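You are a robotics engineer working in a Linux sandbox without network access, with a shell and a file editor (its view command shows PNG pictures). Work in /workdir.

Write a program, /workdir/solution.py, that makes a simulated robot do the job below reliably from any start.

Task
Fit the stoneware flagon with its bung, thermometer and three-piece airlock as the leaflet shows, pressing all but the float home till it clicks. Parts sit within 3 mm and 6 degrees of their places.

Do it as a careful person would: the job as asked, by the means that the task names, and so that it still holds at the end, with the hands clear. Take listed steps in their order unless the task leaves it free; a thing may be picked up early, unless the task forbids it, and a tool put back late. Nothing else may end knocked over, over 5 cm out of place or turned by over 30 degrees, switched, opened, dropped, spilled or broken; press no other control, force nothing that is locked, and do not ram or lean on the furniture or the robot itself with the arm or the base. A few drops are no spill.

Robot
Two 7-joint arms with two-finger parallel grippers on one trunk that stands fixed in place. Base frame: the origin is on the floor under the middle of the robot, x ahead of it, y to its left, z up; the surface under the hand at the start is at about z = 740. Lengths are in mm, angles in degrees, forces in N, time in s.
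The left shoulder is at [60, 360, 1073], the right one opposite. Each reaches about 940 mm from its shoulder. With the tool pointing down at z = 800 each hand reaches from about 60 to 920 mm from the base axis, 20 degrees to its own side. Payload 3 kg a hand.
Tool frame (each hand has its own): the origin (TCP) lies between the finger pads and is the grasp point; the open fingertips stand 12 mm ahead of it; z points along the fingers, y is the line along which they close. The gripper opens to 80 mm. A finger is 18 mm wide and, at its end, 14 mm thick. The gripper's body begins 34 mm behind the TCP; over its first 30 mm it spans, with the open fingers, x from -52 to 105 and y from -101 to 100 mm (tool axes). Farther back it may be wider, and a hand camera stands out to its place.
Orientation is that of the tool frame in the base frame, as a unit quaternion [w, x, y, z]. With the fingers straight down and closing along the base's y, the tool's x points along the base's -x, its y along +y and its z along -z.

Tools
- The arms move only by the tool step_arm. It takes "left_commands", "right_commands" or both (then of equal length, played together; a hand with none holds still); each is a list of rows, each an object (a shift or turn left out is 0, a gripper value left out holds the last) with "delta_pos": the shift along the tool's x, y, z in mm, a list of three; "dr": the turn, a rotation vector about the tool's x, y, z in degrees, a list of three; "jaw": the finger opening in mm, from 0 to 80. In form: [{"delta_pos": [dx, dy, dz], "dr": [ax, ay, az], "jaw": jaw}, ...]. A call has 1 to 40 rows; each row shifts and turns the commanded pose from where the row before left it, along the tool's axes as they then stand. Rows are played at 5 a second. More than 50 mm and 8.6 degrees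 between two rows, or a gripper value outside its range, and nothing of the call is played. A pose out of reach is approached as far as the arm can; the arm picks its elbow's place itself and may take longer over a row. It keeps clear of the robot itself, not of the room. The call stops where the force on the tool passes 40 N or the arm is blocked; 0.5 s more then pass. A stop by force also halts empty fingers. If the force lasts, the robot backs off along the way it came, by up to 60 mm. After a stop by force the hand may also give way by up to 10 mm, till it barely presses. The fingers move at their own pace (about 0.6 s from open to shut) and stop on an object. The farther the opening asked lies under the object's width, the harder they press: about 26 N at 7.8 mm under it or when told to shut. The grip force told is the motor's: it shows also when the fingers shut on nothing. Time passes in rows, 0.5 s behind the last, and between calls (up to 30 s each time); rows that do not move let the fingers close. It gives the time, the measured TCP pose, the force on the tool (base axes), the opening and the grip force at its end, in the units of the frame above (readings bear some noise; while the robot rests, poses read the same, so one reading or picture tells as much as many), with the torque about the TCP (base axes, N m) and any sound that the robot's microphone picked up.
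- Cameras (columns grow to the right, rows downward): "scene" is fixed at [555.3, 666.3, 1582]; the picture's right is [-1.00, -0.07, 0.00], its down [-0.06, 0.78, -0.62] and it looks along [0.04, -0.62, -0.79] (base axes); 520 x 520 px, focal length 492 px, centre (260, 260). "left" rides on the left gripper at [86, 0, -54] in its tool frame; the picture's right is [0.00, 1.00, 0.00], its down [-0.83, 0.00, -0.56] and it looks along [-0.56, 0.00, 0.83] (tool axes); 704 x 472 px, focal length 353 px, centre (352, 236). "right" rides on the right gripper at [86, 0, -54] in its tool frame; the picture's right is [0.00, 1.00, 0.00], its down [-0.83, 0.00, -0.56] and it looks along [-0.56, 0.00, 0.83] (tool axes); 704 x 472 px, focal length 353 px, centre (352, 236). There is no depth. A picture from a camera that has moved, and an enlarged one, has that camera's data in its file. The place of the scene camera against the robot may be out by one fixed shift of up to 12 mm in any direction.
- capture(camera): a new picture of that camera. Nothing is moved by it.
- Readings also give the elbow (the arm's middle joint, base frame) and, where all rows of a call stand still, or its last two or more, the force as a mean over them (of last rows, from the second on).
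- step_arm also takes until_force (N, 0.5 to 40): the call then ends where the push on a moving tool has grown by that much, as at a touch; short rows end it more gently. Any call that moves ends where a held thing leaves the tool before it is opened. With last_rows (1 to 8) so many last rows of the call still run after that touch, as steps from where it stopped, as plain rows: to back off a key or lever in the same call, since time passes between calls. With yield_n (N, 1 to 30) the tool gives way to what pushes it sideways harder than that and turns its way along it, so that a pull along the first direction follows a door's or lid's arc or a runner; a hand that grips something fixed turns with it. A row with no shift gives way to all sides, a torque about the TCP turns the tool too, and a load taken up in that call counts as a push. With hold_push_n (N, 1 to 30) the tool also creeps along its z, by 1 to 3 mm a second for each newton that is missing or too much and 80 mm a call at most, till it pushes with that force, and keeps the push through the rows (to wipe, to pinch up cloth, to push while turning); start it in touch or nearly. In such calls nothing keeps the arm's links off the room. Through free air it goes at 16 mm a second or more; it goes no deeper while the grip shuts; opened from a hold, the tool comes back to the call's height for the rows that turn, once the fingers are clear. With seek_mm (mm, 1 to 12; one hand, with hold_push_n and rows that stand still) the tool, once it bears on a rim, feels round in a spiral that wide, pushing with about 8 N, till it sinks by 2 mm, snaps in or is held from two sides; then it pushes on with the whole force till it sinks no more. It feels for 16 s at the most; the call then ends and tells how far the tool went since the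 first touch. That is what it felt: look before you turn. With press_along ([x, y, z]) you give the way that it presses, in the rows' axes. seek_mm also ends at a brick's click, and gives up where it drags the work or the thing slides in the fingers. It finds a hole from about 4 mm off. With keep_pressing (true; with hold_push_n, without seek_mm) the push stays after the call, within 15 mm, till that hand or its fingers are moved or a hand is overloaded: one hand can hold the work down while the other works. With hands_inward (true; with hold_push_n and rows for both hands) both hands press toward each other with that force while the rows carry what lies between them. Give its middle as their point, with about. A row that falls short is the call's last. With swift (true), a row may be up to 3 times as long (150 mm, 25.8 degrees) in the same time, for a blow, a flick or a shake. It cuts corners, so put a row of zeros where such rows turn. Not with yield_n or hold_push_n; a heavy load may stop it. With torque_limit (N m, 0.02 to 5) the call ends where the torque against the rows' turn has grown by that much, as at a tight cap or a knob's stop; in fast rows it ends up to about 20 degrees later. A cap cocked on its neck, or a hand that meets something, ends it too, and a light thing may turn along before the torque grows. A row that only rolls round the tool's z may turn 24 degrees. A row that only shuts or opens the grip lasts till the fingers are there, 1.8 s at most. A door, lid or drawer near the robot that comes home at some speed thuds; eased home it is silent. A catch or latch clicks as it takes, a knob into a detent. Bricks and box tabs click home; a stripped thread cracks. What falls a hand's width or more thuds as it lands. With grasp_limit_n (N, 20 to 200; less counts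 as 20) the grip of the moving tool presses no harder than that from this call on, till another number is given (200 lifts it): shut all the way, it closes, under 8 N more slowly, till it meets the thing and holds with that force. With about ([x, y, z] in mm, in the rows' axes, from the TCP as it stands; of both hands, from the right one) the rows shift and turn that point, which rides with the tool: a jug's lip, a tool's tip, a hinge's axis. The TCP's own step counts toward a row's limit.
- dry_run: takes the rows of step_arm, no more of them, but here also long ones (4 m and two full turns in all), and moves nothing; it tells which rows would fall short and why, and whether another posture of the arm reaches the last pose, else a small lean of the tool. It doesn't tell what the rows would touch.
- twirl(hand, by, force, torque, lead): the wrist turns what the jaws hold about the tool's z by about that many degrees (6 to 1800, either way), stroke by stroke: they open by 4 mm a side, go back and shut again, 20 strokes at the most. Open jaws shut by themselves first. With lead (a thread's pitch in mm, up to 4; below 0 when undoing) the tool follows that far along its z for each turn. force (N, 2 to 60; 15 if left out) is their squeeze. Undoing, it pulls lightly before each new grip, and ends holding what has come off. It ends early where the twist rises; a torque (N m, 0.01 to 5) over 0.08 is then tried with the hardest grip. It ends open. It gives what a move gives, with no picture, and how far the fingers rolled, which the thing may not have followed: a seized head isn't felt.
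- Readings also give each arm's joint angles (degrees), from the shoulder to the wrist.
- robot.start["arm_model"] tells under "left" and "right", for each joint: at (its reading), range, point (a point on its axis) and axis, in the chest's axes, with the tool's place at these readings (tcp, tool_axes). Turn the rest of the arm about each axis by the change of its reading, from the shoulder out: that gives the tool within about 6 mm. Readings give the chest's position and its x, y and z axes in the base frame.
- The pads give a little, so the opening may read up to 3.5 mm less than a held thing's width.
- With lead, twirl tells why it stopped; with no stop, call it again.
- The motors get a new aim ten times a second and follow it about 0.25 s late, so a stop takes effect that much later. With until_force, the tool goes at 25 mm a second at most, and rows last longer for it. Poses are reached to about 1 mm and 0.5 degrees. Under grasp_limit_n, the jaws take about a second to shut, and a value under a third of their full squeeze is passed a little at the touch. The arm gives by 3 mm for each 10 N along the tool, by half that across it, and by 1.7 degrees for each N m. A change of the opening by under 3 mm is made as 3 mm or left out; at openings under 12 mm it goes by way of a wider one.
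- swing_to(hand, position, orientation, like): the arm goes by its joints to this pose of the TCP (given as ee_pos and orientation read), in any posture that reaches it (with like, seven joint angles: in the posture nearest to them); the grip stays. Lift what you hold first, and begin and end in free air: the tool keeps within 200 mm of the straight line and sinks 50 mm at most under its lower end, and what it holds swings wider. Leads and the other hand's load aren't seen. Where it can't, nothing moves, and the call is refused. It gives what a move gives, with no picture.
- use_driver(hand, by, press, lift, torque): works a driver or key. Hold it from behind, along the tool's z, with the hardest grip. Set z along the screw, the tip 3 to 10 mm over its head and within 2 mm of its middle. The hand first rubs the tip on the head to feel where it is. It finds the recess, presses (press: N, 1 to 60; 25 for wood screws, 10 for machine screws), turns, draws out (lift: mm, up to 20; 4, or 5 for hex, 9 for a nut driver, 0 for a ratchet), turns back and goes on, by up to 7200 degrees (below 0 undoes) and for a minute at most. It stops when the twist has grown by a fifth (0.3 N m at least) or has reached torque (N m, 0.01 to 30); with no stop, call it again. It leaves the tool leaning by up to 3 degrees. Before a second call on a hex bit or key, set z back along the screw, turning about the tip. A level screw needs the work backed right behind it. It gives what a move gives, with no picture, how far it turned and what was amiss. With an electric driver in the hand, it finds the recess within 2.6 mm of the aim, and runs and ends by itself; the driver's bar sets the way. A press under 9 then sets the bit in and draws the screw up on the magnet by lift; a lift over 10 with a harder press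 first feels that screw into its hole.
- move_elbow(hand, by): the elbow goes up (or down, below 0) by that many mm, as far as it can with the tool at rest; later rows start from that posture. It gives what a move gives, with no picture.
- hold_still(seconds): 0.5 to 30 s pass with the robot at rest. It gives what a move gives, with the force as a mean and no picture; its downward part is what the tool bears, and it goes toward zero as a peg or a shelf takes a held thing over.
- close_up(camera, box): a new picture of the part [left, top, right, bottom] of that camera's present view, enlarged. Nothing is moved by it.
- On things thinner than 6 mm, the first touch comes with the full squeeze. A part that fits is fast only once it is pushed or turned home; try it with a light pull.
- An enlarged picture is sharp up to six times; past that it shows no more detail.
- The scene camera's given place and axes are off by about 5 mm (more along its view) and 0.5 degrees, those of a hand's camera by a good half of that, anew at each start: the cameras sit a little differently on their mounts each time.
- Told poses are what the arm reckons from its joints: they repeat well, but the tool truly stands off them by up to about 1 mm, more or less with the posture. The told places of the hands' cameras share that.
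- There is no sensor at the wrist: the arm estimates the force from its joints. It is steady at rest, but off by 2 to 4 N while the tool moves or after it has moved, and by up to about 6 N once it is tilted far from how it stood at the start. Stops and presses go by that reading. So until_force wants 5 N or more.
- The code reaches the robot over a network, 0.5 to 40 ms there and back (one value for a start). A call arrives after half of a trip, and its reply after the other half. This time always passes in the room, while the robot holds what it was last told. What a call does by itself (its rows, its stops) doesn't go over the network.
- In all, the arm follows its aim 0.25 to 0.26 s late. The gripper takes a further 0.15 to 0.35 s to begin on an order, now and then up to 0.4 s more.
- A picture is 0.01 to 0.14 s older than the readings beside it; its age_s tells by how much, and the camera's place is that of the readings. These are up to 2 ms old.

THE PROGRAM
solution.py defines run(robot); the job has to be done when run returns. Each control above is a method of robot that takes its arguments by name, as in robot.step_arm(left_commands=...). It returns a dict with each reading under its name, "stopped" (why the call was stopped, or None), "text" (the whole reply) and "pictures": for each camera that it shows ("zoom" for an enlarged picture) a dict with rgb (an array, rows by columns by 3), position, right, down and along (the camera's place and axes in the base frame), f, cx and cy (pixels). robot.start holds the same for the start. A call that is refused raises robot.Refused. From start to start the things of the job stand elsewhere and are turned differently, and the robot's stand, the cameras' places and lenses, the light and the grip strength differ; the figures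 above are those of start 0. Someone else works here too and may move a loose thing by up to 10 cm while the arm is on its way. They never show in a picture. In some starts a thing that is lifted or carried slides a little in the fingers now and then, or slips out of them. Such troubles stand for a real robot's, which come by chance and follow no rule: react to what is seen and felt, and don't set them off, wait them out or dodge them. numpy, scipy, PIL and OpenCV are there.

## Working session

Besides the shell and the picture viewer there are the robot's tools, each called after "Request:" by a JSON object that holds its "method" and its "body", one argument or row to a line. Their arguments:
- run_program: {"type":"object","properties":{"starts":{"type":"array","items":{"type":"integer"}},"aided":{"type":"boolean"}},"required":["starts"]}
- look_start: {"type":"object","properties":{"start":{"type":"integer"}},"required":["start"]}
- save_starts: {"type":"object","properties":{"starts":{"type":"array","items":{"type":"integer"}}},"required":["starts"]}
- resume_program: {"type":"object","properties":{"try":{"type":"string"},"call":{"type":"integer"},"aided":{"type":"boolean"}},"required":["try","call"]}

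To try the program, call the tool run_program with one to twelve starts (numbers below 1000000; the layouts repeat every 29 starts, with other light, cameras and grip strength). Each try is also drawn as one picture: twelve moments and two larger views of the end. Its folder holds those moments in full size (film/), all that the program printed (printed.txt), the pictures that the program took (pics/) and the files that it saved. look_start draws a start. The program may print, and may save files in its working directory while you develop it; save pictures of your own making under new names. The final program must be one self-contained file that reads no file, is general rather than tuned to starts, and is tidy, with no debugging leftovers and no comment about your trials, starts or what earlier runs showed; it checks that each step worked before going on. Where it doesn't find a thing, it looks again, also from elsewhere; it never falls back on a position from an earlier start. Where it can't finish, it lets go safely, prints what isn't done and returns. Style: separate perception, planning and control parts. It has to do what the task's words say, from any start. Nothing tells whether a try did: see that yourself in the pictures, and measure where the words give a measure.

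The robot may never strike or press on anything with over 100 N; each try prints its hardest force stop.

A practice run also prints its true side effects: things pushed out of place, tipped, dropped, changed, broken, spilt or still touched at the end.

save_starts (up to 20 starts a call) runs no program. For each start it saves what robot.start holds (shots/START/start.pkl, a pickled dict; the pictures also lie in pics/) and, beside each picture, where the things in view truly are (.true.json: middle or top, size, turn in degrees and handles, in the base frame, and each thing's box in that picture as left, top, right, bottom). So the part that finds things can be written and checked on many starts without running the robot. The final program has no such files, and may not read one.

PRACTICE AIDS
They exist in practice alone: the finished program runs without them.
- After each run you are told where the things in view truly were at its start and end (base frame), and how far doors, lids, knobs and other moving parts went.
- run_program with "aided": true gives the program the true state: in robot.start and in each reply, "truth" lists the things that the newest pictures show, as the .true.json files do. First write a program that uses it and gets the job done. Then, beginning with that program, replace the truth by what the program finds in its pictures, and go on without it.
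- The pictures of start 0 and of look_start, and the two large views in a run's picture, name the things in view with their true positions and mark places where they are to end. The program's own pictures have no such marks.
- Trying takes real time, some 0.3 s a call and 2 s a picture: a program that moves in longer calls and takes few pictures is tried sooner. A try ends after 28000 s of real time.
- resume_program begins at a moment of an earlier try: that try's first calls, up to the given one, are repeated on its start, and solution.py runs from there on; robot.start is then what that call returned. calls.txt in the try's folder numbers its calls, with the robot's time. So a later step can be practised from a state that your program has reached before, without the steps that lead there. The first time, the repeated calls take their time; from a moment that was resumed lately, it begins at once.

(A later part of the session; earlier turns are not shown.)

```bash
cd /workdir && sed -n 520,1000p solution.py
```

```text
def hidden(eye, points, solids, margin=0.5):
    """Which of the points lie behind one of the solids, given as (shape, pose), from the eye."""
    blocked = np.zeros(len(points), bool)
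    length = np.linalg.norm(eye - points, axis=1, keepdims=True)
    ways = (eye - points) / length
    for shape, pose in solids:
        size = shape.size + margin
        middle = carry(pose, shape.centre) - points
        nearest = (middle * ways).sum(1, keepdims=True)
        near = ~blocked & ((middle ** 2).sum(1) - nearest[:, 0] ** 2 < size ** 2)
        if near.any():
            steps = np.clip(nearest[near] + size * np.linspace(-1, 1, 41), 1.5 + 2 * abs(margin), length[near])
            probes = points[near, None] + steps[..., None] * ways[near, None]
            blocked[near] = shape.blocks_view(into(pose, probes), margin).any(1)
    return blocked


def outline(view, shape, pose, spacing):
    """The edges that a single solid does not hide itself, in the base frame."""
    eye = into(pose, view.eye)
    edges = shape.edges(eye, spacing)
    return placed(picked(edges, ~hidden(eye, edges.points, [(shape, np.eye(4))], margin=-0.25)), pose)


def seen_edges(view, shape, pose, spacing, others=(), with_openings=True):
    """The shape's edges that the view should show, in the base frame."""
    members, runs = shape.members(pose), []
    for member, where in members:
        openings = member.openings(into(where, view.eye), spacing) if with_openings else []
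        edges = joined([outline(view, member, where, spacing)] + [placed(rim, where) for _, rim in openings])
        screens = list(others) + [solid for solid in members if solid[0] is not member]
        runs.append(picked(edges, ~hidden(view.eye, edges.points, screens)))
    return joined(runs)


def share_in_view(view, shape, pose, others):
    """How much of a solid's outline lies in the picture and clear of the other solids."""
    points = carry(pose, shape.edges(into(pose, view.eye), shape.size / 8).points)
    shown = view.in_frame(view.project(points)) & ~hidden(view.eye, points, others + view.screens)
    return float(shown.mean()) if len(points) > 5 else 0.0


def picture_normals(view, edges):
    """The edges' pixels, and unit vectors across them that point outward."""
    pixels = view.project(edges.points)
    along = view.project(edges.points + 0.01 * edges.tangents) - pixels
    normals = unit(np.stack([along[:, 1], -along[:, 0]], axis=1))
    outward = view.project(edges.points + 0.01 * edges.outward) - pixels
    return pixels, normals * np.where((normals * outward).sum(1, keepdims=True) < 0, -1, 1)


def edge_evidence(inner, outer, colours):
    """How much two colours look like the inside and the outside of an edge."""
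    ranges = COLOUR_RANGES[colours]
    own = likeness(inner, ranges)
    return own * contrast(inner, outer) * (1 - 0.5 * likeness(outer, ranges))


def shifted_evidence(view, edges, shifts, grain):
    """For each shift and each edge point: the evidence for it, and whether it lies in the picture."""
    across = max(1.5, grain * view.pixels_per_mm(edges.points.mean(axis=0)))
    normals = picture_normals(view, edges)[1]
    pixels = view.project(edges.points + shifts[:, None])
    inner, outer = (colour_features(view.colours_at(pixels + side * across * normals, across / 2))
                    for side in (-1, 1))
    shown = view.in_frame(pixels)
    return edge_evidence(inner, outer, edges.colours) * shown, shown


def match_scores(view, shape, pose, shifts, grain, others=(), with_openings=False):
    """How well the picture bears out the shape at the pose, moved by each of the shifts (0 to 1)."""
    edges = seen_edges(view, shape, pose, max(grain, shape.size / 8), with_openings=with_openings)
    edges = picked(edges, ~np.isin(edges.colours, [COLOUR_NAMES.index("ink"), COLOUR_NAMES.index("steel")]))
    if len(edges.points) < 6:
        return np.zeros(len(shifts))
    evidence, shown = shifted_evidence(view, edges, shifts, grain)
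    free = ~hidden(view.eye, edges.points, others)
    return (evidence * free).sum(1) / np.maximum((shown & free).sum(1), 0.7 * len(edges.points))


def locate_edges(view, edges, reach):
    """Search the picture across each edge, up to reach pixels: offsets found and their evidence."""
    pixels, normals = picture_normals(view, edges)
    step = max(0.6, reach / 10)
    offsets = step * np.arange(-14, 15)
    sideways = normals[:, None, ::-1] * [1, -1] * 1.5 * step
    line = pixels[:, None] + offsets[:, None] * normals[:, None]
    rgb = np.mean([view.colours_at(line + k * sideways, step) for k in (-1, 0, 1)], axis=0)
    features = colour_features(rgb)
    slope = np.linalg.norm(rgb[:, 2:] - rgb[:, :-2], axis=-1)
    before, here, after = slope[:, 2:-4], slope[:, 3:-3], slope[:, 4:-2]
    evidence = edge_evidence(features[:, :-8], features[:, 8:], edges.colours[:, None])
    evidence = evidence * ((here >= before) & (here > after)) * view.in_frame(line[:, 4:-4], 3 * step)
    merit = evidence * np.sqrt(here / (here.max(1, keepdims=True) + 1e-6)) * np.exp(-(offsets[4:-4] / reach) ** 2)
    best = (np.arange(len(pixels)), merit.argmax(1))
    curvature = np.minimum(before[best] - 2 * here[best] + after[best], -1e-6)
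    found = offsets[4:-4][best[1]] + step * np.clip(0.5 * (before[best] - after[best]) / curvature, -0.5, 0.5)
    return pixels, normals, found, evidence[best]


def nudged(pose, pivot, change):
    """The pose shifted by change[:3] and turned about the pivot by the rotation vector change[3:]."""
    rotation = turn(change[3:], 1.0)
    return make_pose(pivot + rotation @ (pose[:3, 3] - pivot) + change[:3], rotation @ pose[:3, :3])


def fit_pose(views, edges_of, guess, pivot, doubt, reaches, axes=np.eye(3)):
    """Move a pose till its edges lie on those in the pictures.

    edges_of(view, pose) gives the edges; doubt is how far the guess may be out along and about
    the axes; reaches are the search widths in mm, coarse to fine.
    """
    basis = np.kron(np.eye(2), axes)
    firmness = basis @ np.diag(1 / np.square(doubt)) @ basis.T
    pose, change, share = guess, np.zeros(6), 0.0
    for reach in reaches:
        slopes, gaps, weights, limits = [], [], [], []
        for view in views:
            edges = edges_of(view, pose)
            edges = picked(edges, view.in_frame(view.project(edges.points), 4))
            if len(edges.points) == 0:
                continue
            scale = view.pixels_per_mm(edges.points.mean(axis=0))
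            pixels, normals, found, evidence = locate_edges(view, edges, max(3.0, reach * scale))
            moves = [np.broadcast_to(way, edges.points.shape) for way in np.eye(3)]
            moves += [np.radians(np.cross(way, edges.points - pivot - change[:3])) for way in np.eye(3)]
            slopes.append(np.stack([((view.project(edges.points + 0.01 * move) - pixels) * normals).sum(1)
                                    for move in moves], axis=1) / (0.01 * scale))
            gaps.append(found / scale)
            weights.append(evidence)
            limits.append(np.full(len(found), max(0.3, 1.2 / scale)))
        if sum(map(len, gaps)) < 12:
            return Fit(pose, 0.0, 0)
        slopes, gaps, weights, limits = map(np.concatenate, (slopes, gaps, weights, limits))
        step = np.zeros(6)
        for width in np.geomspace(reach, max(reach / 5, 0.1), 5):
            trust = weights / (1 + ((gaps - slopes @ step) / width) ** 2) ** 2 / max(reach / 3, 0.3) ** 2
            step = np.linalg.solve(slopes.T @ (slopes * trust[:, None]) + firmness,
                                   slopes.T @ (trust * gaps) - firmness @ change)
        change += step
        pose = nudged(guess, pivot, change)
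        share = float(np.mean((weights > 0.15) & (np.abs(gaps - slopes @ step) < limits)))
    return Fit(pose, share, len(gaps))


def best_spin(view, shape, pose, spacing):
    """The pose turned about its z so that the holes and the parts that stand off the axis match best."""
    spins = np.linspace(0, shape.spin_period, 1 + round(shape.spin_period / 2.5))[:-1]
    poses = [pose @ make_pose(rotation=turn(Z, spin)) for spin in spins]
    marks, scores = [], np.zeros(len(poses))
    for member, where in shape.members(pose):
        marks.append((where[:3, 3], outline(view, member, where, spacing)))
        marks += [(carry(where, centre), placed(rim, where))
                  for centre, rim in member.openings(into(where, view.eye), spacing)]
    for centre, edges in marks:
        if np.hypot(*into(pose, centre)[:2]) > 1 and len(edges.points):
            shifts = np.array([carry(spun, into(pose, centre)) for spun in poses]) - centre
            scores += shifted_evidence(view, edges, shifts, 0.8)[0].sum(1)
    as_before = np.minimum(spins, shape.spin_period - spins) < 8
    return poses[int(np.argmax(scores * (1 + 0.3 * as_before)))]


def fit_shape(view, shape, guess, doubt, others=(), reach=4.0, axes=np.eye(3)):
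    """Fit a shape to one picture: coarsely first, then turned to its best spin and with all its detail."""
    others = list(others) + view.screens
    spacing = max(shape.size / 30, 2.5 / view.pixels_per_mm(carry(guess, shape.centre)))

    def fit(pose, reaches, with_openings):
        return fit_pose([view], lambda v, p: seen_edges(v, shape, p, spacing, others, with_openings), pose,
                        carry(pose, shape.centre), doubt, reaches, axes)

    pose = fit(guess, np.geomspace(reach, 1.0, 4), not shape.spin_period).pose
    if shape.spin_period:
        pose = best_spin(view, shape, pose, spacing)
    return fit(pose, (1.5, 0.8, 0.5, 0.5), True)


def finger_solids(tool, opening):
    return [(piece, tool @ make_pose(rotation=turn(Z, side)) @ make_pose(Y * opening / 2))
            for piece in FINGER for side in (0, 180)]


def finger_edges(opening):
    """The sharp edges of the two pads as the hand's camera sees them, in the tool frame."""
    runs = []
    for side in (-1, 1):
        for start, end, outward, colour in (((8.75, 9.4, -4), (8.75, 9.4, 7), side * Y, "pad"),
                                            ((8.75, 14.25, -4), (8.75, 14.25, 7), side * Y, "white"),
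                                            ((8.75, 2.5, 9.65), (8.75, 8, 9.65), Z, "pad"),
                                            ((-8.75, 3, -5.45), (-8.75, 7, -5.45), -X, "pad")):
            ends = (np.array([start, end]) + Y * opening / 2) * [1, side, 1]
            runs.append(straight_run(*ends, outward, colour, 0.35))
    return joined(runs)


def resting_pose(name, lean, yaw, floor=TABLE_Z):
    """A thing that bears on a level floor, with its mark above the origin."""
    rotation = turn(Z, yaw) @ turn(Y, lean)
    position = -rotation @ LOOKS[name].mark
    position[2] = floor - (SHAPES[name].hull() @ rotation[2]).min()
    if name == "thermometer" and lean == 0:
        position[2] += 4        # it stands in a blind hole of the block
    return make_pose(position, rotation)


def lean_of(pose):
    return angle(pose[:3, 2], Z)


def body(name, pose):
    return carry(pose, SHAPES[name].hull())


def at_rest(name, pose):
    """Whether a thing lies or stands on the table by itself."""
    lean = min(LOOKS[name].rests, key=lambda lean: abs(lean - lean_of(pose)))
    return abs(lean - lean_of(pose)) < 7 and abs(body(name, pose)[:, 2].min() - TABLE_Z) < 7


def middle(name, pose):
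    return carry(pose, SHAPES[name].centre)


class Scene:
    """What is known of the table top: the poses of the things, and the walls behind and beside it."""

    WAYS = np.array([heading(degrees) for degrees in range(-85, 275, 5)])
    WALLS = slice(0, 21)    # the ways in which a wall may stand at the table's edge

    def __init__(self):
        self.poses = {}     # of the things that no hand holds
        self.lost = {}      # where things that are being searched for were last seen
        self.grips = {}     # hand: (part, its pose in the tool frame)
        self.fitted = []    # the parts that are home
        self.handled = set()    # the parts that have been gripped; they may since have fallen anywhere
        self.hole_line = X  # from the fitted bung's big hole to its small one
        self.table_extents = np.full(len(self.WAYS), -np.inf)

    def solids(self, but=()):
        return [(SHAPES[name], pose) for name, pose in self.poses.items() if name not in but]

    def obstacles(self, but=()):
        return [(SHAPES[name], pose) for name, pose in {**self.lost, **self.poses}.items() if name not in but]

    def holder(self, name):
        return next((hand for hand, grip in self.grips.items() if grip[0] == name), None)

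    def missing(self):
        return [name for name in LOOKS if name not in self.poses and name not in self.fitted and not self.holder(name)]

    def group(self, name):
        """The things that move with this one."""
        return [name] + (self.fitted if name == "flagon" else [])

    def assembly(self):
        return Stack([(SHAPES[name], inverse(self.poses["flagon"]) @ self.poses[name]) for name in self.fitted])

    def forget(self, name):
        self.lost.update({member: self.poses.pop(member) for member in self.group(name) if member in self.poses})

    def place(self, name, pose):
        if name == "flagon":
            pose = make_pose([*pose[:2, 3], TABLE_Z], axes_along(Z, self.hole_line))
        for member in self.group(name):
            self.poses[member] = pose if member == name else self.seat(member)
            self.lost.pop(member, None)

    def turn_holes(self, hole_line):
        self.hole_line = hole_line
        self.place("flagon", self.poses["flagon"])

    def off_seat(self, name):
        """How far a part stands beside its seat and above it, and how far it leans."""
        pose = self.poses[name]
        offset = middle(name, pose) - middle(name, self.seat(name))
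        return float(np.hypot(*offset[:2])), float(offset[2]), lean_of(pose)

    def seat(self, name):
        fitting = FITTINGS[name]
        return self.poses[fitting.host] @ make_pose(fitting.seat)

    def entrance(self, name):
        return carry(self.seat(name), Z * FITTINGS[name].depth)

    def top(self):
        """The height of the tallest thing but the leaflet."""
        return max([TABLE_Z + SHAPES["flagon"].length]
                   + [carry(pose, shape.hull())[:, 2].max() for shape, pose in self.obstacles()
                      if shape is not SHAPES["leaflet"]])

    def floor_under(self, point):
        """The height of the table, or of the block, under a hand's fingers at this point."""
        top = TABLE_Z + SHAPES["block"].corners[:, 1].max()
        on_block = "block" in self.poses and point[2] > top and SHAPES["block"].distance(
            into(self.poses["block"], [*point[:2], top])) < 15
        return top if on_block else TABLE_Z

    def edge_gap(self, points, ways=slice(None)):
        """How far within the table's edges the points lie."""
        return (self.table_extents[ways] - points @ self.WAYS[ways].T).min(-1)

    def gap_to_things(self, points, but):
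        """For each point, its distance from the nearest thing."""
        return np.min([shape.distance(into(pose, points)) for shape, pose in self.obstacles(but)]
                      + [np.full(len(points), np.inf)], axis=0)

    def widen_table(self, view):
        """The table reaches at least as far as the picture shows its top."""
        green = cv2.erode((view.colour_map("table") > 0.5).astype(np.uint8), np.ones((5, 5)))
        count, labels = cv2.connectedComponents(green)
        if count > 1:
            rows, columns = np.nonzero(labels == 1 + np.bincount(labels[labels > 0] - 1).argmax())
            points = view.on_level(np.stack([columns, rows], axis=1)[::7], TABLE_Z)
            self.table_extents = np.fmax(self.table_extents, np.fmax.reduce(points @ self.WAYS.T))

    def marked_spots(self, view, name, height, propped):
        """Clusters of places at this height where the picture shows the thing's colour and nothing known."""
        looks = LOOKS[name]
        grid = np.stack(np.meshgrid(np.arange(150, 1200, looks.grain), np.arange(-850, 850, looks.grain),
                                    [height], indexing="ij"), axis=-1)[:, :, 0]
        pixels = view.project(grid)
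        marked = view.in_frame(pixels)
        columns, rows = np.round(pixels[marked]).astype(int).T
        marked[marked] = cv2.dilate(view.colour_map(looks.colour), np.ones((3, 3)))[rows, columns] > 0.5
        marked[marked] = self.edge_gap(grid[marked]) > 0
        if propped:
            marked[marked] = self.gap_to_things(grid[marked], [name, "leaflet"]) < SHAPES[name].length + 10
        marked[marked] = ~hidden(view.eye, grid[marked], self.solids(but=self.group(name)) + view.screens, 2.0)
        count, labels = cv2.connectedComponents(cv2.dilate(marked.astype(np.uint8), np.ones((3, 3))))
        clusters = sorted((grid[marked & (labels == label)] for label in range(1, count)), key=len, reverse=True)
        return [cluster[::1 + len(cluster) // 700] for cluster in clusters[:4 if propped else 8]]

    def stances(self, name, propped):
        """The leans and floor heights at which a thing is searched for: at rest, or borne by other things."""
        if not propped:
            return [(lean, TABLE_Z) for lean in LOOKS[name].rests]
        stances = list(itertools.product(range(0, 181, 15), (TABLE_Z, TABLE_Z + 30)))
        if FITTINGS[name].host in self.poses:
            stances += itertools.product((0, 15, 30, 45, 90, 180), [self.entrance(name)[2] - 8])
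        return stances

    def candidates(self, view, name, propped):
        """Poses at which the picture may show the thing, best first, each with its score."""
        shape, looks, found = SHAPES[name], LOOKS[name], []
        others = self.solids(but=[name]) + view.screens
        for lean, floor in self.stances(name, propped):
            yaws = [0] if isinstance(shape, Lathe) and lean % 180 == 0 else range(0, 360, 12 if propped else 8)
            poses = [resting_pose(name, lean, yaw, floor) for yaw in yaws]
            for spots in self.marked_spots(view, name, carry(poses[0], looks.mark)[2], propped):
                centre = spots.mean(axis=0)
                tried = [shifted(pose, centre * [1, 1, 0]) for pose in poses]
                scores = np.array([match_scores(view, shape, pose, spots - centre, looks.grain, others)
                                   for pose in tried])
                k, spot = np.unravel_index(scores.argmax(), scores.shape)
                found.append((scores[k, spot], shifted(tried[k], spots[spot] - centre)))
        return sorted(found, key=lambda pair: -pair[0])

    def is_plausible(self, view, name, fit):
        """Whether enough of a thing shows to trust its fit, and something bears it."""
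        if name not in PARTS:
            return fit.share > LOOKS[name].good
        points = body(name, fit.pose)
        good = LOOKS[name].good if at_rest(name, fit.pose) else 0.58
        gap = self.gap_to_things(np.vstack([points, (points + points.mean(axis=0)) / 2]), [name]).min()
        borne = at_rest(name, fit.pose) or (gap < 15 and points[:, 2].min() > TABLE_Z - 10)
        shown = share_in_view(view, SHAPES[name], fit.pose, self.solids(but=[name]))
        return borne and shown > 0.55 and fit.share * min(1, shown + 0.1) > good

    def is_gone(self, view, name):
        """Whether the picture shows the thing's place well, but not the thing."""
        shape, pose, others = SHAPES[name], self.poses[name], self.solids(but=[name])
        if share_in_view(view, shape, pose, others) < 0.5:
            return False
        shifts = LOOKS[name].grain * np.array([0 * X, X, -X, Y, -Y])
        return match_scores(view, shape, pose, shifts, LOOKS[name].grain, others + view.screens).max() < 0.15


def better(fit, other):
    """The first fit, unless the other one is clearly better."""
    return other if support(other) > support(fit) + 0.05 * other.count else fit


def bore_shade(view, pose, radius):
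    """How much darker than its rim the picture shows the far side of a bore in a part's lower end."""
    radial = np.array([heading(bearing(into(pose, view.eye)) + degrees) for degrees in range(70, 291, 10)])
    rings = carry(pose, [(radius + 0.7) * radial + 0.7 * Z, (radius - 0.7) * radial + 1.5 * Z])
    rim, bore = view.colours_at(view.project(rings), 0.15 * view.pixels_per_mm(pose[:3, 3])).mean(-1) + 10
    return np.median(np.log(rim / bore))


def end_for_end(name, pose):
    return pose @ make_pose(2 * BARREL_MIDDLES[name] * Z, turn(X, 180))


def right_way_round(view, name, fit, fit_from, others):
    """Turn the fit of the float or the cap end for end if its near end shows that it is the wrong way round."""
    if name not in BORES:
        return fit
    eye, length = into(fit.pose, view.eye), SHAPES[name].length
    side_on = max(-eye[2], eye[2] - length) < 0.18 * np.linalg.norm(eye)
    if side_on or hidden(view.eye, carry(fit.pose, [Z * length * (eye[2] > 0)]), others, 2.0)[0]:
        return fit
    turned = fit_from(end_for_end(name, fit.pose))
    if eye[2] < 0:
        return turned if bore_shade(view, fit.pose, BORES[name]) < 0.1 else fit
    return turned if bore_shade(view, turned.pose, BORES[name]) > 0.14 else fit


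def fit_loose(view, name, guess, others, propped=False):
    """Fit a thing that no hand holds: at a known height if it rests on the table, else free to all sides."""
    lean = 3.0 if name == "thermometer" or abs(guess[2, 2]) < 0.9 else 0.05
    doubt = (15,) * 6 if propped else (8, 8, 0.05 + lean / 3, lean, lean, 10)

    def fit_from(pose):
        return fit_shape(view, SHAPES[name], pose, doubt, others, (2 if propped else 1.5) * LOOKS[name].grain)

    fit = fit_from(guess)
    if name == "cup":   # only its thin stem tells its ends apart
        return max(fit, fit_from(end_for_end(name, fit.pose)), key=support)
    return right_way_round(view, name, fit, fit_from, others)


def within_pads(name, pose, pad):
    """Whether a part's axis passes near enough to the middle of the pads for them to hold it."""
    local = into(pose, pad)
    return np.linalg.norm(local - Z * np.clip(local[..., 2:], 0, SHAPES[name].length), axis=-1) < 13


def fit_held(view, name, tool, expected, others):
    """Fit a part between the pads, where it may have slid and swung about the line of the grip."""
    shape, closing, pad = SHAPES[name], tool[:3, 1], carry(tool, Z * PAD_Z)
    slides = np.arange(-24, 25, 2.0)
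    shifts = np.array([[x, 0, z] for x in slides for z in slides]) @ tool[:3, :3].T
    guesses = []
    for swing in range(-84, 85, 6):
        pose = nudged(expected, pad, np.append(np.zeros(3), swing * closing))
        scores = match_scores(view, shape, pose, shifts, 1.5, others + view.screens, not shape.spin_period)
        scores = scores * within_pads(name, pose, pad - shifts)
        guesses.append((scores.max(), shifted(pose, shifts[scores.argmax()])))
    guesses.sort(key=lambda pair: -pair[0])

    def fit_from(pose, reach=3.0):
        return fit_shape(view, shape, pose, (0.5, 4, 4, 8, 1.5, 8), others, reach, axes_along(pose[:3, 2], closing))

    steady = better(fit_from(expected, reach=1.0), fit_from(expected))
    fits = [fit_from(pose) for _, pose in guesses[:6]]
    slid = max((fit for fit in fits if within_pads(name, fit.pose, pad)), key=support, default=steady)
    fit = better(steady, slid) if slid.share > 0.6 or steady.share < HELD_SHARE else steady
    return right_way_round(view, name, fit, fit_from, others)


def camera_pose(picture):
    return make_pose(picture["position"], np.transpose([picture["right"], picture["down"], picture["along"]]))


class Eyes:
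    """Takes pictures with the hand cameras and keeps the scene up to date from them."""

    def __init__(self, link, scene):
        self.link, self.scene = link, scene
        pictures = link.reading["pictures"]
        self.mounts = {hand: inverse(link.tool(hand)) @ camera_pose(pictures[hand]) for hand in HANDS}
        self.lenses = {hand: pictures[hand] for hand in HANDS}
        self.gains = {hand: table_gains(pictures[hand]["rgb"]) for hand in HANDS}
        self.corrections = {hand: np.eye(4) for hand in HANDS}
        for hand in HANDS:
            scene.widen_table(self._view(hand, pictures[hand]))

    def _view(self, hand, picture, pose=None):
        tool = self.link.tool(hand)
        screens = finger_solids(tool, self.link.opening(hand))
        if hand in self.scene.grips:
            name, hold = self.scene.grips[hand]
            screens.append((SHAPES[name], tool @ hold))
        pose = camera_pose(picture) if pose is None else pose
        return View(picture, pose @ self.corrections[hand], self.gains[hand], screens, hand)

    def wide(self, hand):
        view = self._view(hand, self.link.call("capture", camera=hand)["pictures"][hand])
        self.scene.widen_table(view)
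```

```bash
cd /workdir && sed -n 1000,1480p solution.py
```

```text
        self.scene.widen_table(view)
        return view

    def zoom(self, hand, points, margin):
        """An enlarged picture of these points and so many mm around them."""
        whole = self._view(hand, self.lenses[hand], self.link.tool(hand) @ self.mounts[hand])
        pixels, border = whole.project(points), margin * whole.pixels_per_mm(points.mean(axis=0))
        low, high = np.clip([pixels.min(axis=0) - border, pixels.max(axis=0) + border], 0, whole.size)
        half = whole.size * np.clip(((high - low) / whole.size).max(), 1 / 6, 1) / 2
        centre = np.clip((low + high) / 2, half, whole.size - half)
        box = np.concatenate([centre - half, centre + half]).tolist()
        return self._view(hand, self.link.call("close_up", camera=hand, box=box)["pictures"]["zoom"])

    def zoom_on(self, hand, name, pose, margin=10):
        return self.zoom(hand, body(name, pose), margin)

    def finger_views(self, hand):
        """A picture of each pad, with the opening at which it was taken."""
        opening = self.link.opening(hand)
        pads = np.split(carry(self.link.tool(hand), finger_edges(opening).points), 2)
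        return {self.zoom(hand, pad, 8): opening for pad in pads}

    def calibrate(self, hand, finger_views):
        """Learn from the look of the fingers how the camera truly sits on the hand."""
        tool, camera = self.link.tool(hand), next(iter(finger_views)).pose
        seen, share, _ = fit_pose(finger_views, lambda view, pose: placed(finger_edges(finger_views[view]), pose),
                                  tool, camera[:3, 3], (3, 3, 3, 0.15, 0.15, 0.15), (7, 5, 3, 2, 1, 0.5, 0.3))
        if share > 0.6:
            self.corrections[hand] = inverse(camera) @ tool @ inverse(seen) @ camera
        return share > 0.6

    def confirm(self, hand, name, leeway=0.0):
        """Measure a thing closely where it is believed to be; False if it isn't there."""
        guess, others = self.scene.poses[name], self.scene.solids(but=[name])
        if name == "flagon" and self.scene.fitted:
            return self.confirm_assembly(hand)
        fit = fit_loose(self.zoom_on(hand, name, guess), name, guess, others, not at_rest(name, guess))
        found = fit.share > LOOKS[name].good - leeway
        if found:
            self.scene.place(name, fit.pose)
        return found

    def confirm_assembly(self, hand):
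        """Measure the flagon's place and turn by the parts that stand in it."""
        stack, guess = self.scene.assembly(), self.scene.poses["flagon"]
        points = carry(guess, stack.hull())
        view = self.zoom(hand, points[points[:, 2] > TABLE_Z + SHAPES["flagon"].length - 1], 8)
        fit = fit_shape(view, stack, guess, (8, 8, 0.05, 0.05, 0.05, 10), self.scene.solids(but=self.scene.fitted), 5.0)
        found = fit.share > 0.45 and fit.count > 60
        if found:
            self.scene.hole_line = fit.pose[:3, 0]
            self.scene.place("flagon", fit.pose)
        return found

    def search(self, view, name, propped=False):
        """Look for a thing all over a picture just taken, and at the likely places more closely."""
        others = self.scene.solids(but=[name])
        guesses = [pose for score, pose in self.scene.candidates(view, name, propped)[:12] if score > 0.35]
        for _ in range(3):
            if not guesses:
                break
            close = self.zoom_on(view.hand, name, guesses[0], margin=25)
            here = [np.linalg.norm(view.project(middle(name, pose)) - view.project(middle(name, guesses[0])))
                    < (SHAPES[name].size + 15) * view.pixels_per_mm(middle(name, pose)) for pose in guesses]
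            fits = [fit_loose(close, name, guess, others, propped) for guess in itertools.compress(guesses, here)]
            fits = [fit for fit in fits if self.scene.is_plausible(view, name, fit)]
            if fits:
                self.scene.place(name, max(fits, key=lambda fit: fit.share).pose)
                return True
            guesses = [guess for guess, near in zip(guesses, here) if not near]
        return False

    def find(self, view, name):
        """Look for a thing on the table, and for a part that may have fallen also in its seat and on other things."""
        if self.search(view, name):
            return True
        return name in self.scene.handled and (self.find_at_seat(view.hand, name) or self.search(view, name, True))

    def take_stock(self, hand):
        """Forget the things that are no longer where they were, and search for all that are missing."""
        view = self.wide(hand)
        for name in LOOKS:
            if name in self.scene.poses and name not in self.scene.fitted and self.scene.is_gone(view, name):
                self.scene.forget(name)
        for name in self.scene.missing():
            self.find(view, name)
        return view

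    def track(self, hand, name):
        """Take stock, and measure one thing closely wherever in the view it now is; False if it isn't found."""
        view = self.take_stock(hand)
        if name not in self.scene.poses:
            return False
        if not self.confirm(hand, name):
            self.scene.forget(name)
            if not (self.find(view, name) and self.confirm(hand, name)):
                self.scene.forget(name)
        return name in self.scene.poses

    def measure_hold(self, hand):
        """Measure how the part lies in the fingers; False if it can't be made out."""
        name, hold = self.scene.grips.pop(hand)
        tool = self.link.tool(hand)
        view = self.zoom_on(hand, name, tool @ hold, margin=16)
        if name == "bung":
            view.unsquash(tool, self.link.opening(hand), 2 * SHAPES[name].radius)
        fit = fit_held(view, name, tool, tool @ hold, self.scene.solids())
        self.scene.grips[hand] = name, inverse(tool) @ fit.pose if fit.share > HELD_SHARE else hold
        return fit.share > HELD_SHARE

    def find_at_seat(self, hand, name):
        """Look for a part upright in its seat, home or not; False if it isn't there."""
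        fitting = FITTINGS[name]
        if fitting.host not in self.scene.poses or (fitting.host in PARTS and fitting.host not in self.scene.fitted):
            return False
        seat, others = self.scene.seat(name), self.scene.solids(but=[name])
        view = self.zoom_on(hand, name, shifted(seat, Z * 4), margin=12)
        heights, doubt, good = np.arange(0, fitting.depth, 4.0), (1.5, 1.5, 1.5, 2, 2, 10), 0.5
        if not fitting.clicks:      # it falls all the way, and only its top shows then
            heights, doubt, good = [0], (1.5, 1.5, 0.1, 0.1, 0.1, 10), 0.38
        fits = [fit_shape(view, SHAPES[name], shifted(seat, Z * height), doubt, others, 3.0) for height in heights]
        fit = max(fits, key=lambda fit: fit.share - 0.008 * abs(fit.pose[2, 3] - seat[2, 3]))
        found = fit.share > good and fit.count > 25
        if found:
            self.scene.place(name, fit.pose)
        return found


# ======================================================================================
# Planning
# ======================================================================================
# A station is a tool pose whose fingers close along a level line: [x, y, z, yaw, tilt].  At yaw 0
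# and tilt 0 the fingers point down with the camera on the robot's side; a tilt raises the camera.

DOWN = np.diag([-1.0, 1.0, -1.0])
SIDE = {"left": 1, "right": -1}
CAMERA = np.array([87.0, 0.0, -54.0])
WRIST_TURNS = (-205.0, 115.0)
UPPER_ARM, FOREARM = 326.6, 392.8
REACH = 716.0       # from the shoulder to the middle of the wrist
# Balls that fill the forearm: how far up from the wrist, how far toward the fork on its inner side, and radius.
FOREARM_BALLS = np.array([(0, -10, 64), (0, 82, 66), (80, 85, 55), (150, 55, 65), (220, 0, 70)], float)
STEEP = 50.0        # from this tilt on, the hand comes in from the side
LEAST_GAP = 1.0
GRIP_WIDTHS = {"bung": 57, "thermometer": 12, "cup": 32, "float": 21, "cap": 38}
LOW_TILTS = (-35, 55)   # the tilts between which the hand can work just above the table

# A way to have a hand at a part: its station, the part's pose in the tool frame, how far short of the usual
# depth the hand stops, how much nearer to the part's tip than usual it grips, the station from which it looks
# at the place beforehand, and a sweep's push.
Option = namedtuple("Option", "cost hand station hold short slide look push", defaults=(0.0, 0.0, None, None))


def station_pose(station):
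    return make_pose(station[:3], turn(Z, station[3]) @ turn(Y, station[4]) @ DOWN)


def station_at(point, in_tool, yaw, tilt):
    """The station that brings a point of the tool frame to a point of the base frame."""
    station = np.array([0, 0, 0, yaw, tilt], float)
    station[:3] = point - carry(station_pose(station), in_tool)
    return station


def at_height(station, height):
    return np.array([*station[:2], height, *station[3:]])


def nearest_turn(degrees, near, period=360.0):
    return degrees + period * round((near - degrees) / period)


def upright_tilt(hold):
    """The tilt of the tool at which the part that it holds stands upright."""
    return float(np.degrees(np.arctan2(hold[0, 2], -hold[2, 2])))


def centred(hold):
    """The hold once the pads have drawn the part's axis into their middle plane."""
    axis = unit(hold[:3, 2] * [1, 0, 1])
    return make_pose(hold[:3, 3] * [1, 0, 1], axes_along(axis, hold[:3, 0]))


def between(start, goal, count):
    return [start + (goal - start) * share for share in np.arange(1, count + 1) / count]


def along(corners):
    return [station for pair in zip(corners, corners[1:]) for station in between(*pair, 8)]


def rows_through(start, poses):
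    """The rows of step_arm that lead from one pose through the others."""
    steps = [inverse(before) @ after for before, after in zip([start] + poses, poses)]
    return [{"delta_pos": step[:3, 3].tolist(), "dr": turn_between(np.eye(4), step).tolist()} for step in steps]


def hand_balls(openings):
    """Balls (x, y, z, radius) that fill the hand, with the fingers at each of the openings."""
    balls = [(0, y, -55, 21) for y in np.linspace(-81, 81, 13)]
    balls += [(0, y, -90, 27) for y in np.linspace(-78, 78, 5)]
    balls += [(-45, y, z, 9) for y in (-14, 0, 14) for z in (-53, -64, -75)]
    balls += [(x, y, z, 7) for x, z in ((82, -62), (95, -54), (104, -67), (91, -76)) for y in (-9, 9)]
    balls += [(70, 0, -80, 12), (50, 0, -90, 14), (0, 65, -132, 32), (0, -65, -132, 32)]
    balls += [(0, 0, z, 50) for z in np.linspace(-135, -260, 5)]
    for z, inner, outer in ((12, 0, 14.3), (3, 0, 14.3), (-6, 0, 16), (-16, 8, 21), (-27, 8, 26)):
        balls += [(x, side * (opening / 2 + y), z, 0) for opening in openings for side in (-1, 1)
                  for x in (-9, 0, 9) for y in (inner, (inner + outer) / 2, outer)]
    return np.array(balls, float)


SHUT_HAND = hand_balls([0])


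def lowest_height(station, balls):
    """The height of a station at which the balls just clear the table."""
    return TABLE_Z + 1.5 - (carry(station_pose(at_height(station, 0)), balls[:, :3])[:, 2] - balls[:, 3]).min()


def is_leaning(pose):
    return 8 < lean_of(pose) < 172


def pad_dip(rotation, way):
    """How far the pads stand out from their middle along a way."""
    return 9 * (abs(rotation[:, 0] @ way) + abs(rotation[:, 2] @ way))


class Planner:
    """Chooses hands, grasps and ways that are in reach and keep clear of everything."""

    def __init__(self, link, scene):
        self.link, self.scene = link, scene
        self.tried = []     # options that the present step has used; others are preferred to them

    def without(self, name):
        """A planner for a copy of the scene that lacks this thing."""
        scene = copy.deepcopy(self.scene)
        scene.poses.pop(name, None)
        return Planner(self.link, scene)

    # -- the arm and its room

    def arm_bearing(self, hand, position):
        return bearing(position[:3] - self.link.shoulder(hand))

    def station(self, hand):
        """The station at which the hand stands now."""
        tool = self.link.tool(hand)
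        near = self.arm_bearing(hand, tool[:3, 3]) + SIDE[hand] * self.link.joints(hand)[6]
        return np.array([*tool[:3, 3], nearest_turn(bearing(tool[:3, 1]) - 90, near),
                         np.degrees(np.arctan2(tool[2, 0], -tool[2, 2]))])

    def wrist_turn(self, hand, station):
        return SIDE[hand] * (station[3] - self.arm_bearing(hand, station))

    def yaws(self, hand, position, tilt, offset=0.0, step=15):
        """The yaws, at offset plus whole steps, that the wrist allows."""
        low, high = WRIST_TURNS[0], WRIST_TURNS[1] + (45 if tilt > STEEP else 0)
        return [yaw for yaw in offset + np.arange(-540, 540, step)
                if low < self.wrist_turn(hand, np.array([*position, yaw])) < high]

    def wrist(self, hand, tool):
        """With the elbow at its highest: the middle of the wrist, and the ways up the forearm and to its fork."""
        shoulder, behind = self.link.shoulder(hand), carry(tool, -207 * Z)
        back = shoulder - behind
        for _ in range(2):
            inward = unit(back - tool[:3, 2] * (back @ tool[:3, 2]))
            span = shoulder - behind - 88 * inward
            length = np.linalg.norm(span)
            rise = np.arccos(min(1, (FOREARM ** 2 + length ** 2 - UPPER_ARM ** 2) / (2 * FOREARM * length))) + 0.21
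            back = np.cos(rise) * span / length + np.sin(rise) * unit(Z - span * span[2] / length ** 2)
        return shoulder - span, back, SIDE[hand] * np.cross(inward, tool[:3, 2])

    def balls_at(self, hand, stations, balls):
        """The centres of the balls and of those of the forearm at each station, and their radii."""
        centres = []
        for tool in map(station_pose, stations):
            wrist, *ways = self.wrist(hand, tool)
            centres.append(np.vstack([carry(tool, balls[:, :3]), wrist + FOREARM_BALLS[:, :2] @ ways]))
        return np.array(centres), np.append(balls[:, 3], FOREARM_BALLS[:, 2])

    def gaps(self, hand, stations, balls):
        """For each station, the room left to the table, the walls and each thing."""
        centres, radii = self.balls_at(hand, stations, balls)
        columns = [centres[..., 2] - TABLE_Z, self.scene.edge_gap(centres, Scene.WALLS)]
        for shape, pose in self.scene.obstacles():
            local = into(pose, centres)
            distance = np.linalg.norm(local - shape.centre, axis=-1) - shape.size
            near = distance - radii < 30
            distance[near] = shape.distance(local[near])
            columns.append(distance)
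        return np.stack([(column - radii).min(axis=1) for column in columns], axis=1)

    def strain(self, hand, station):
        """How awkward a station is for the arm; infinite where it is out of reach."""
        tool = station_pose(station)
        wrist, back, fork = self.wrist(hand, tool)
        reach = np.linalg.norm(wrist - self.link.shoulder(hand))
        bend, roll = angle(back, -tool[:3, 2]), angle(fork, SIDE[hand] * np.cross(Z, back))
        if reach > REACH or roll > 140:
            return np.inf
        easy_turn = 90 if station[4] > STEEP else -15
        return (max(0, reach - 640, 340 - reach) / 30 + ((self.wrist_turn(hand, station) - easy_turn) / 110) ** 2
                + (station[4] / 50) ** 2 + max(0, 28 - bend) / 8 + max(0, roll - 110) / 15)

    def costs(self, hand, stations, balls):
        """The cost of each station; infinite where it is out of reach or the hand has no room."""
        costs = []
        for station, gap in zip(stations, self.gaps(hand, stations, balls)):
            repeats = sum(option.hand == hand and np.abs(option.station - station).max() < 40 for option in self.tried)
            crowding = np.maximum(16 - gap[1:], 0).sum() / 5 if gap.min() > LEAST_GAP else np.inf
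            costs.append(self.strain(hand, station) + crowding + 2 * repeats)
        return costs

    def load_balls(self, grip, opening=80.0):
        if grip is None:
            return hand_balls([opening])
        name, hold = grip
        points = carry(hold, SHAPES[name].hull())
        return np.vstack([hand_balls([GRIP_WIDTHS[name]]), np.pad(points, ((0, 0), (0, 1)))])

    # -- ways

    def turning_stations(self, hand, station):
        """Where the hand swings up from a steep tilt: side on, and well within reach."""
        if station[4] <= STEEP:
            return []
        shoulder, spot = self.link.shoulder(hand), station.copy()
        outward = station[:2] - shoulder[:2]
        spot[:2] = shoulder[:2] + outward * min(1, 600 / np.linalg.norm(outward))
        if self.wrist_turn(hand, station) > 0:
            spot[3] = self.arm_bearing(hand, station) + SIDE[hand] * 90
        return [spot, spot * [1, 1, 1, 1, 0]]

    def clear_height(self, hand, stations, balls):
        """The height from which the hand passes above all things at these stations."""
        centres, radii = self.balls_at(hand, [at_height(station, 0) for station in stations], balls)
        return self.scene.top() + 15 - (centres[..., 2] - radii).min()

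    def route(self, hand, start, goal, grip=None):
        """Stations that lead up, across above the things and down to the goal; None if there is no room."""
        corners = [start, goal]
        if min(start[4], goal[4]) <= STEEP or abs(start[3] - goal[3]) > 45:
            corners[1:1] = self.turning_stations(hand, start) + self.turning_stations(hand, goal)[::-1]
        balls = self.load_balls(grip)
        lowest = max(start[2], goal[2])
        if np.abs(start - goal)[[0, 1, 3, 4]].max() > 45:
            lowest = self.clear_height(hand, [start] + along(corners), balls)
        for height in lowest + np.array([0, 25, 50, 90, 140, 200]):
            raised = [at_height(corner, max(corner[2], height)) for corner in corners]
            if self.gaps(hand, along(raised), balls).min() > 8:
                above = at_height(goal, np.clip(self.clear_height(hand, [goal], balls), goal[2], raised[-1][2]))
                return raised + [above, goal]
        return None

    def in_reach(self, hand, stops):
        """Whether the arm can go from where it is through the stops, each given as (station, grip)."""
        way = [self.station(hand)]
        for goal, grip in stops:
            route = self.route(hand, way[-1], goal, grip)
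            if route is None:
                return False
            for station in route:
                if np.abs(station - way[-1]).max() > 1:
                    way += between(way[-1], station, 1 + int(np.abs(station - way[-1])[3:].sum() // 70))
        rows = rows_through(self.link.tool(hand), [station_pose(station) for station in way[1:]])
        try:
            return not rows or "short" not in self.link.call("dry_run", **{f"{hand}_commands": rows})["text"]
        except Setback:
            return False

    def look_station(self, hand, point, station, grip=None):
        """The nearest station above the point from which the camera sees it past the fingers and what they hold."""
        ray, balls = turn(Y, -14 if grip else -25)[:, 2], self.load_balls(grip)
        tilts = np.clip(station[4], -25, 60), np.clip(station[4], -25, 45), np.clip(station[4], -10, 10)
        distances = (135, 170, 210, 260, 330) if grip and self.scene.fitted else (210, 260, 330)
        for distance, tilt in itertools.product(distances, tilts):
            look = station_at(point, CAMERA + distance * ray, station[3], tilt)
            above = look[2] - lowest_height(look, balls) > point[2] - TABLE_Z
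            if above and self.gaps(hand, [look], balls).min() > 12:
                break
        return look

    # -- grasps and placements

    def grasp(self, name, yaw, tilt, short, slide):
        """The station, at about this yaw, at which the pads take the part clear of the end that goes in."""
        part = self.scene.poses[name]
        if is_leaning(part):
            yaw = nearest_turn(bearing(part[:3, 2]), yaw, 180)
        rotation = station_pose([0, 0, 0, yaw, tilt])[:3, :3]
        pad = carry(part, Z * (FITTINGS[name].finger_stop + pad_dip(rotation, part[:3, 2]) - slide))
        pad[2] = max(pad[2], self.scene.floor_under(middle(name, part)) + 1.5 + pad_dip(rotation, Z)) + short
        station = station_at(pad, Z * PAD_Z, yaw, tilt)
        return at_height(station, max(station[2], lowest_height(station, SHUT_HAND)))

    def picks(self, name, closely=False):
        """The grasps that have room, from a coarse choice of stations or a close one."""
        part, length, options = self.scene.poses[name], SHAPES[name].length, []
        tilts = np.linspace(*LOW_TILTS, 16) if closely or lean_of(part) > 135 else (0, -15, -28, 15, 30, 45)
        spacing = (bearing(part[:3, 2]), 180) if is_leaning(part) else (0, 7.5 if closely else 15)
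        balls = hand_balls([GRIP_WIDTHS[name] + 20])
        slides = np.arange(0, min(FITTINGS[name].finger_stop + 9, 21), 10) if is_leaning(part) else (0,)
        offsets = itertools.product((0, 4), slides) if closely else [(0, 0)]
        for hand, tilt, offset in itertools.product(HANDS, tilts, offsets):
            stations = [self.grasp(name, yaw, tilt, *offset) for yaw in self.yaws(hand, part[:3, 3], tilt, *spacing)]
            for station, cost in zip(stations, self.costs(hand, stations, balls)):
                hold = inverse(station_pose(station)) @ part
                pad = into(hold, Z * PAD_Z)
                cost += 0.3 * max(0, pad[2] + 4 - length, 4 - pad[2]) + 0.3 * np.hypot(*pad[:2])
                cost += max(0, 16 - angle(CAMERA - carry(hold, Z * length), hold[:3, 2])) / 4
                if cost < np.inf and np.hypot(*pad[:2]) < 9:
                    options.append(Option(cost + offset[1] / 10, hand, station, hold, *offset))
        return options

    def placements(self, hand, name, hold, openings=None):
        """Ways to bring a part that is held so into its seat, each as deep as the hand has room for."""
        tilt, seat = upright_tilt(hold), self.scene.seat(name)[:3, 3]
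        if not -70 < tilt < 112:
            return []
        balls = hand_balls(openings or [GRIP_WIDTHS[name] - 1, GRIP_WIDTHS[name] + 10])
        yaws, options = self.yaws(hand, seat, tilt), []
        for share in (0, 0.15, 0.3, 0.42, 0.55, 0.7):
            short = share * FITTINGS[name].depth
            stations = [station_at(seat + Z * short, hold[:3, 3], yaw, tilt) for yaw in yaws]
            costs = self.costs(hand, stations, balls) if stations else []
            options += [Option(cost + 8 * share + 3 * (share > 0), hand, station, hold, short)
                        for station, cost in zip(stations, costs) if cost < np.inf]
            yaws = [yaw for yaw, cost in zip(yaws, costs) if cost == np.inf]
        return options

    def set_downs(self, hand, name, hold):
        """Ways to put a part that is held so on a free spot that both hands reach, upright or else on its side."""
        def merit(lean, wanted):
            return 3 * (lean > 0) + abs(wanted - np.clip(wanted, *LOW_TILTS)) / 3 + abs(wanted - 10) / 50

        leans = [lean for lean in LOOKS[name].rests if lean < 135 and (lean or name != "thermometer")]
        rests = [(lean, nearest_turn(upright_tilt(hold) + sign * lean, 0)) for lean in leans for sign in (-1, 1)]
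        rest = min(rests, key=lambda rest: merit(*rest))
        spots = np.array([[x, y, TABLE_Z + 15] for x in range(440, 700, 60) for y in range(-300, 301, 60)])
        spots = spots[(self.scene.gap_to_things(spots, [name]) > 90) & (self.scene.edge_gap(spots) > 120)]
        stations = [np.array([*spot, self.arm_bearing(hand, spot) + SIDE[hand] * yaw, np.clip(rest[1], *LOW_TILTS)])
                    for spot in spots for yaw in (0, 60, -60)]
        if not stations:
            return []
        height = lowest_height(stations[0], self.load_balls((name, hold)))
        stations = [at_height(station, height) for station in stations]
        costs = self.costs(hand, stations, hand_balls([GRIP_WIDTHS[name] + 20]))
        return [Option(cost + merit(*rest) + np.hypot(station[0] - 500, station[1]) / 100, hand, station, hold)
                for station, cost in zip(stations, costs) if cost < np.inf]

    def pairs(self, name, placements_for, closely=False):
        """(cost, pick, placement) for all ways to move a part, best first."""
        found, known = [], {}
        for pick in self.picks(name, closely):
            key = pick.hand, round(upright_tilt(pick.hold) / 4), pick.short, pick.slide
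            if key not in known:
                known[key] = placements_for(pick.hand, name, pick.hold)
            found += [(pick.cost + place.cost + abs(pick.station[3] - place.station[3]) / 200,
                       pick, place._replace(hold=pick.hold)) for place in known[key]]
        return sorted(found, key=lambda pair: pair[0])

    def hole_line_for_cup(self):
        """The bung's turn at which the thermometer will stand behind the cup, as the cup's hand sees it."""
        trial = self.without("bung")
        trial.scene.poses["bung"] = shifted(self.scene.seat("bung"), -BIG_HOLE * self.scene.hole_line)
        pairs = trial.pairs("cup", trial.placements) if "cup" in self.scene.poses else []
        if pairs:
            return unit(station_pose(pairs[0][2].station)[:3, 2] * [1, 1, 0])
        return heading(self.arm_bearing("right", self.scene.poses["flagon"][:3, 3]))

    def spin_cost(self, name, place):
        if name != "bung":
            return 0.0
        return (angle((station_pose(place.station) @ place.hold)[:3, 0], self.scene.hole_line) / 15) ** 2

    def with_look(self, option, name, grip=None):
        """The option, with the station from which to look at the part, or at its seat if it is held."""
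        point = middle(name, self.scene.poses[name]) if grip is None else self.scene.entrance(name)
        return option._replace(look=self.look_station(option.hand, point, option.station, grip))
```

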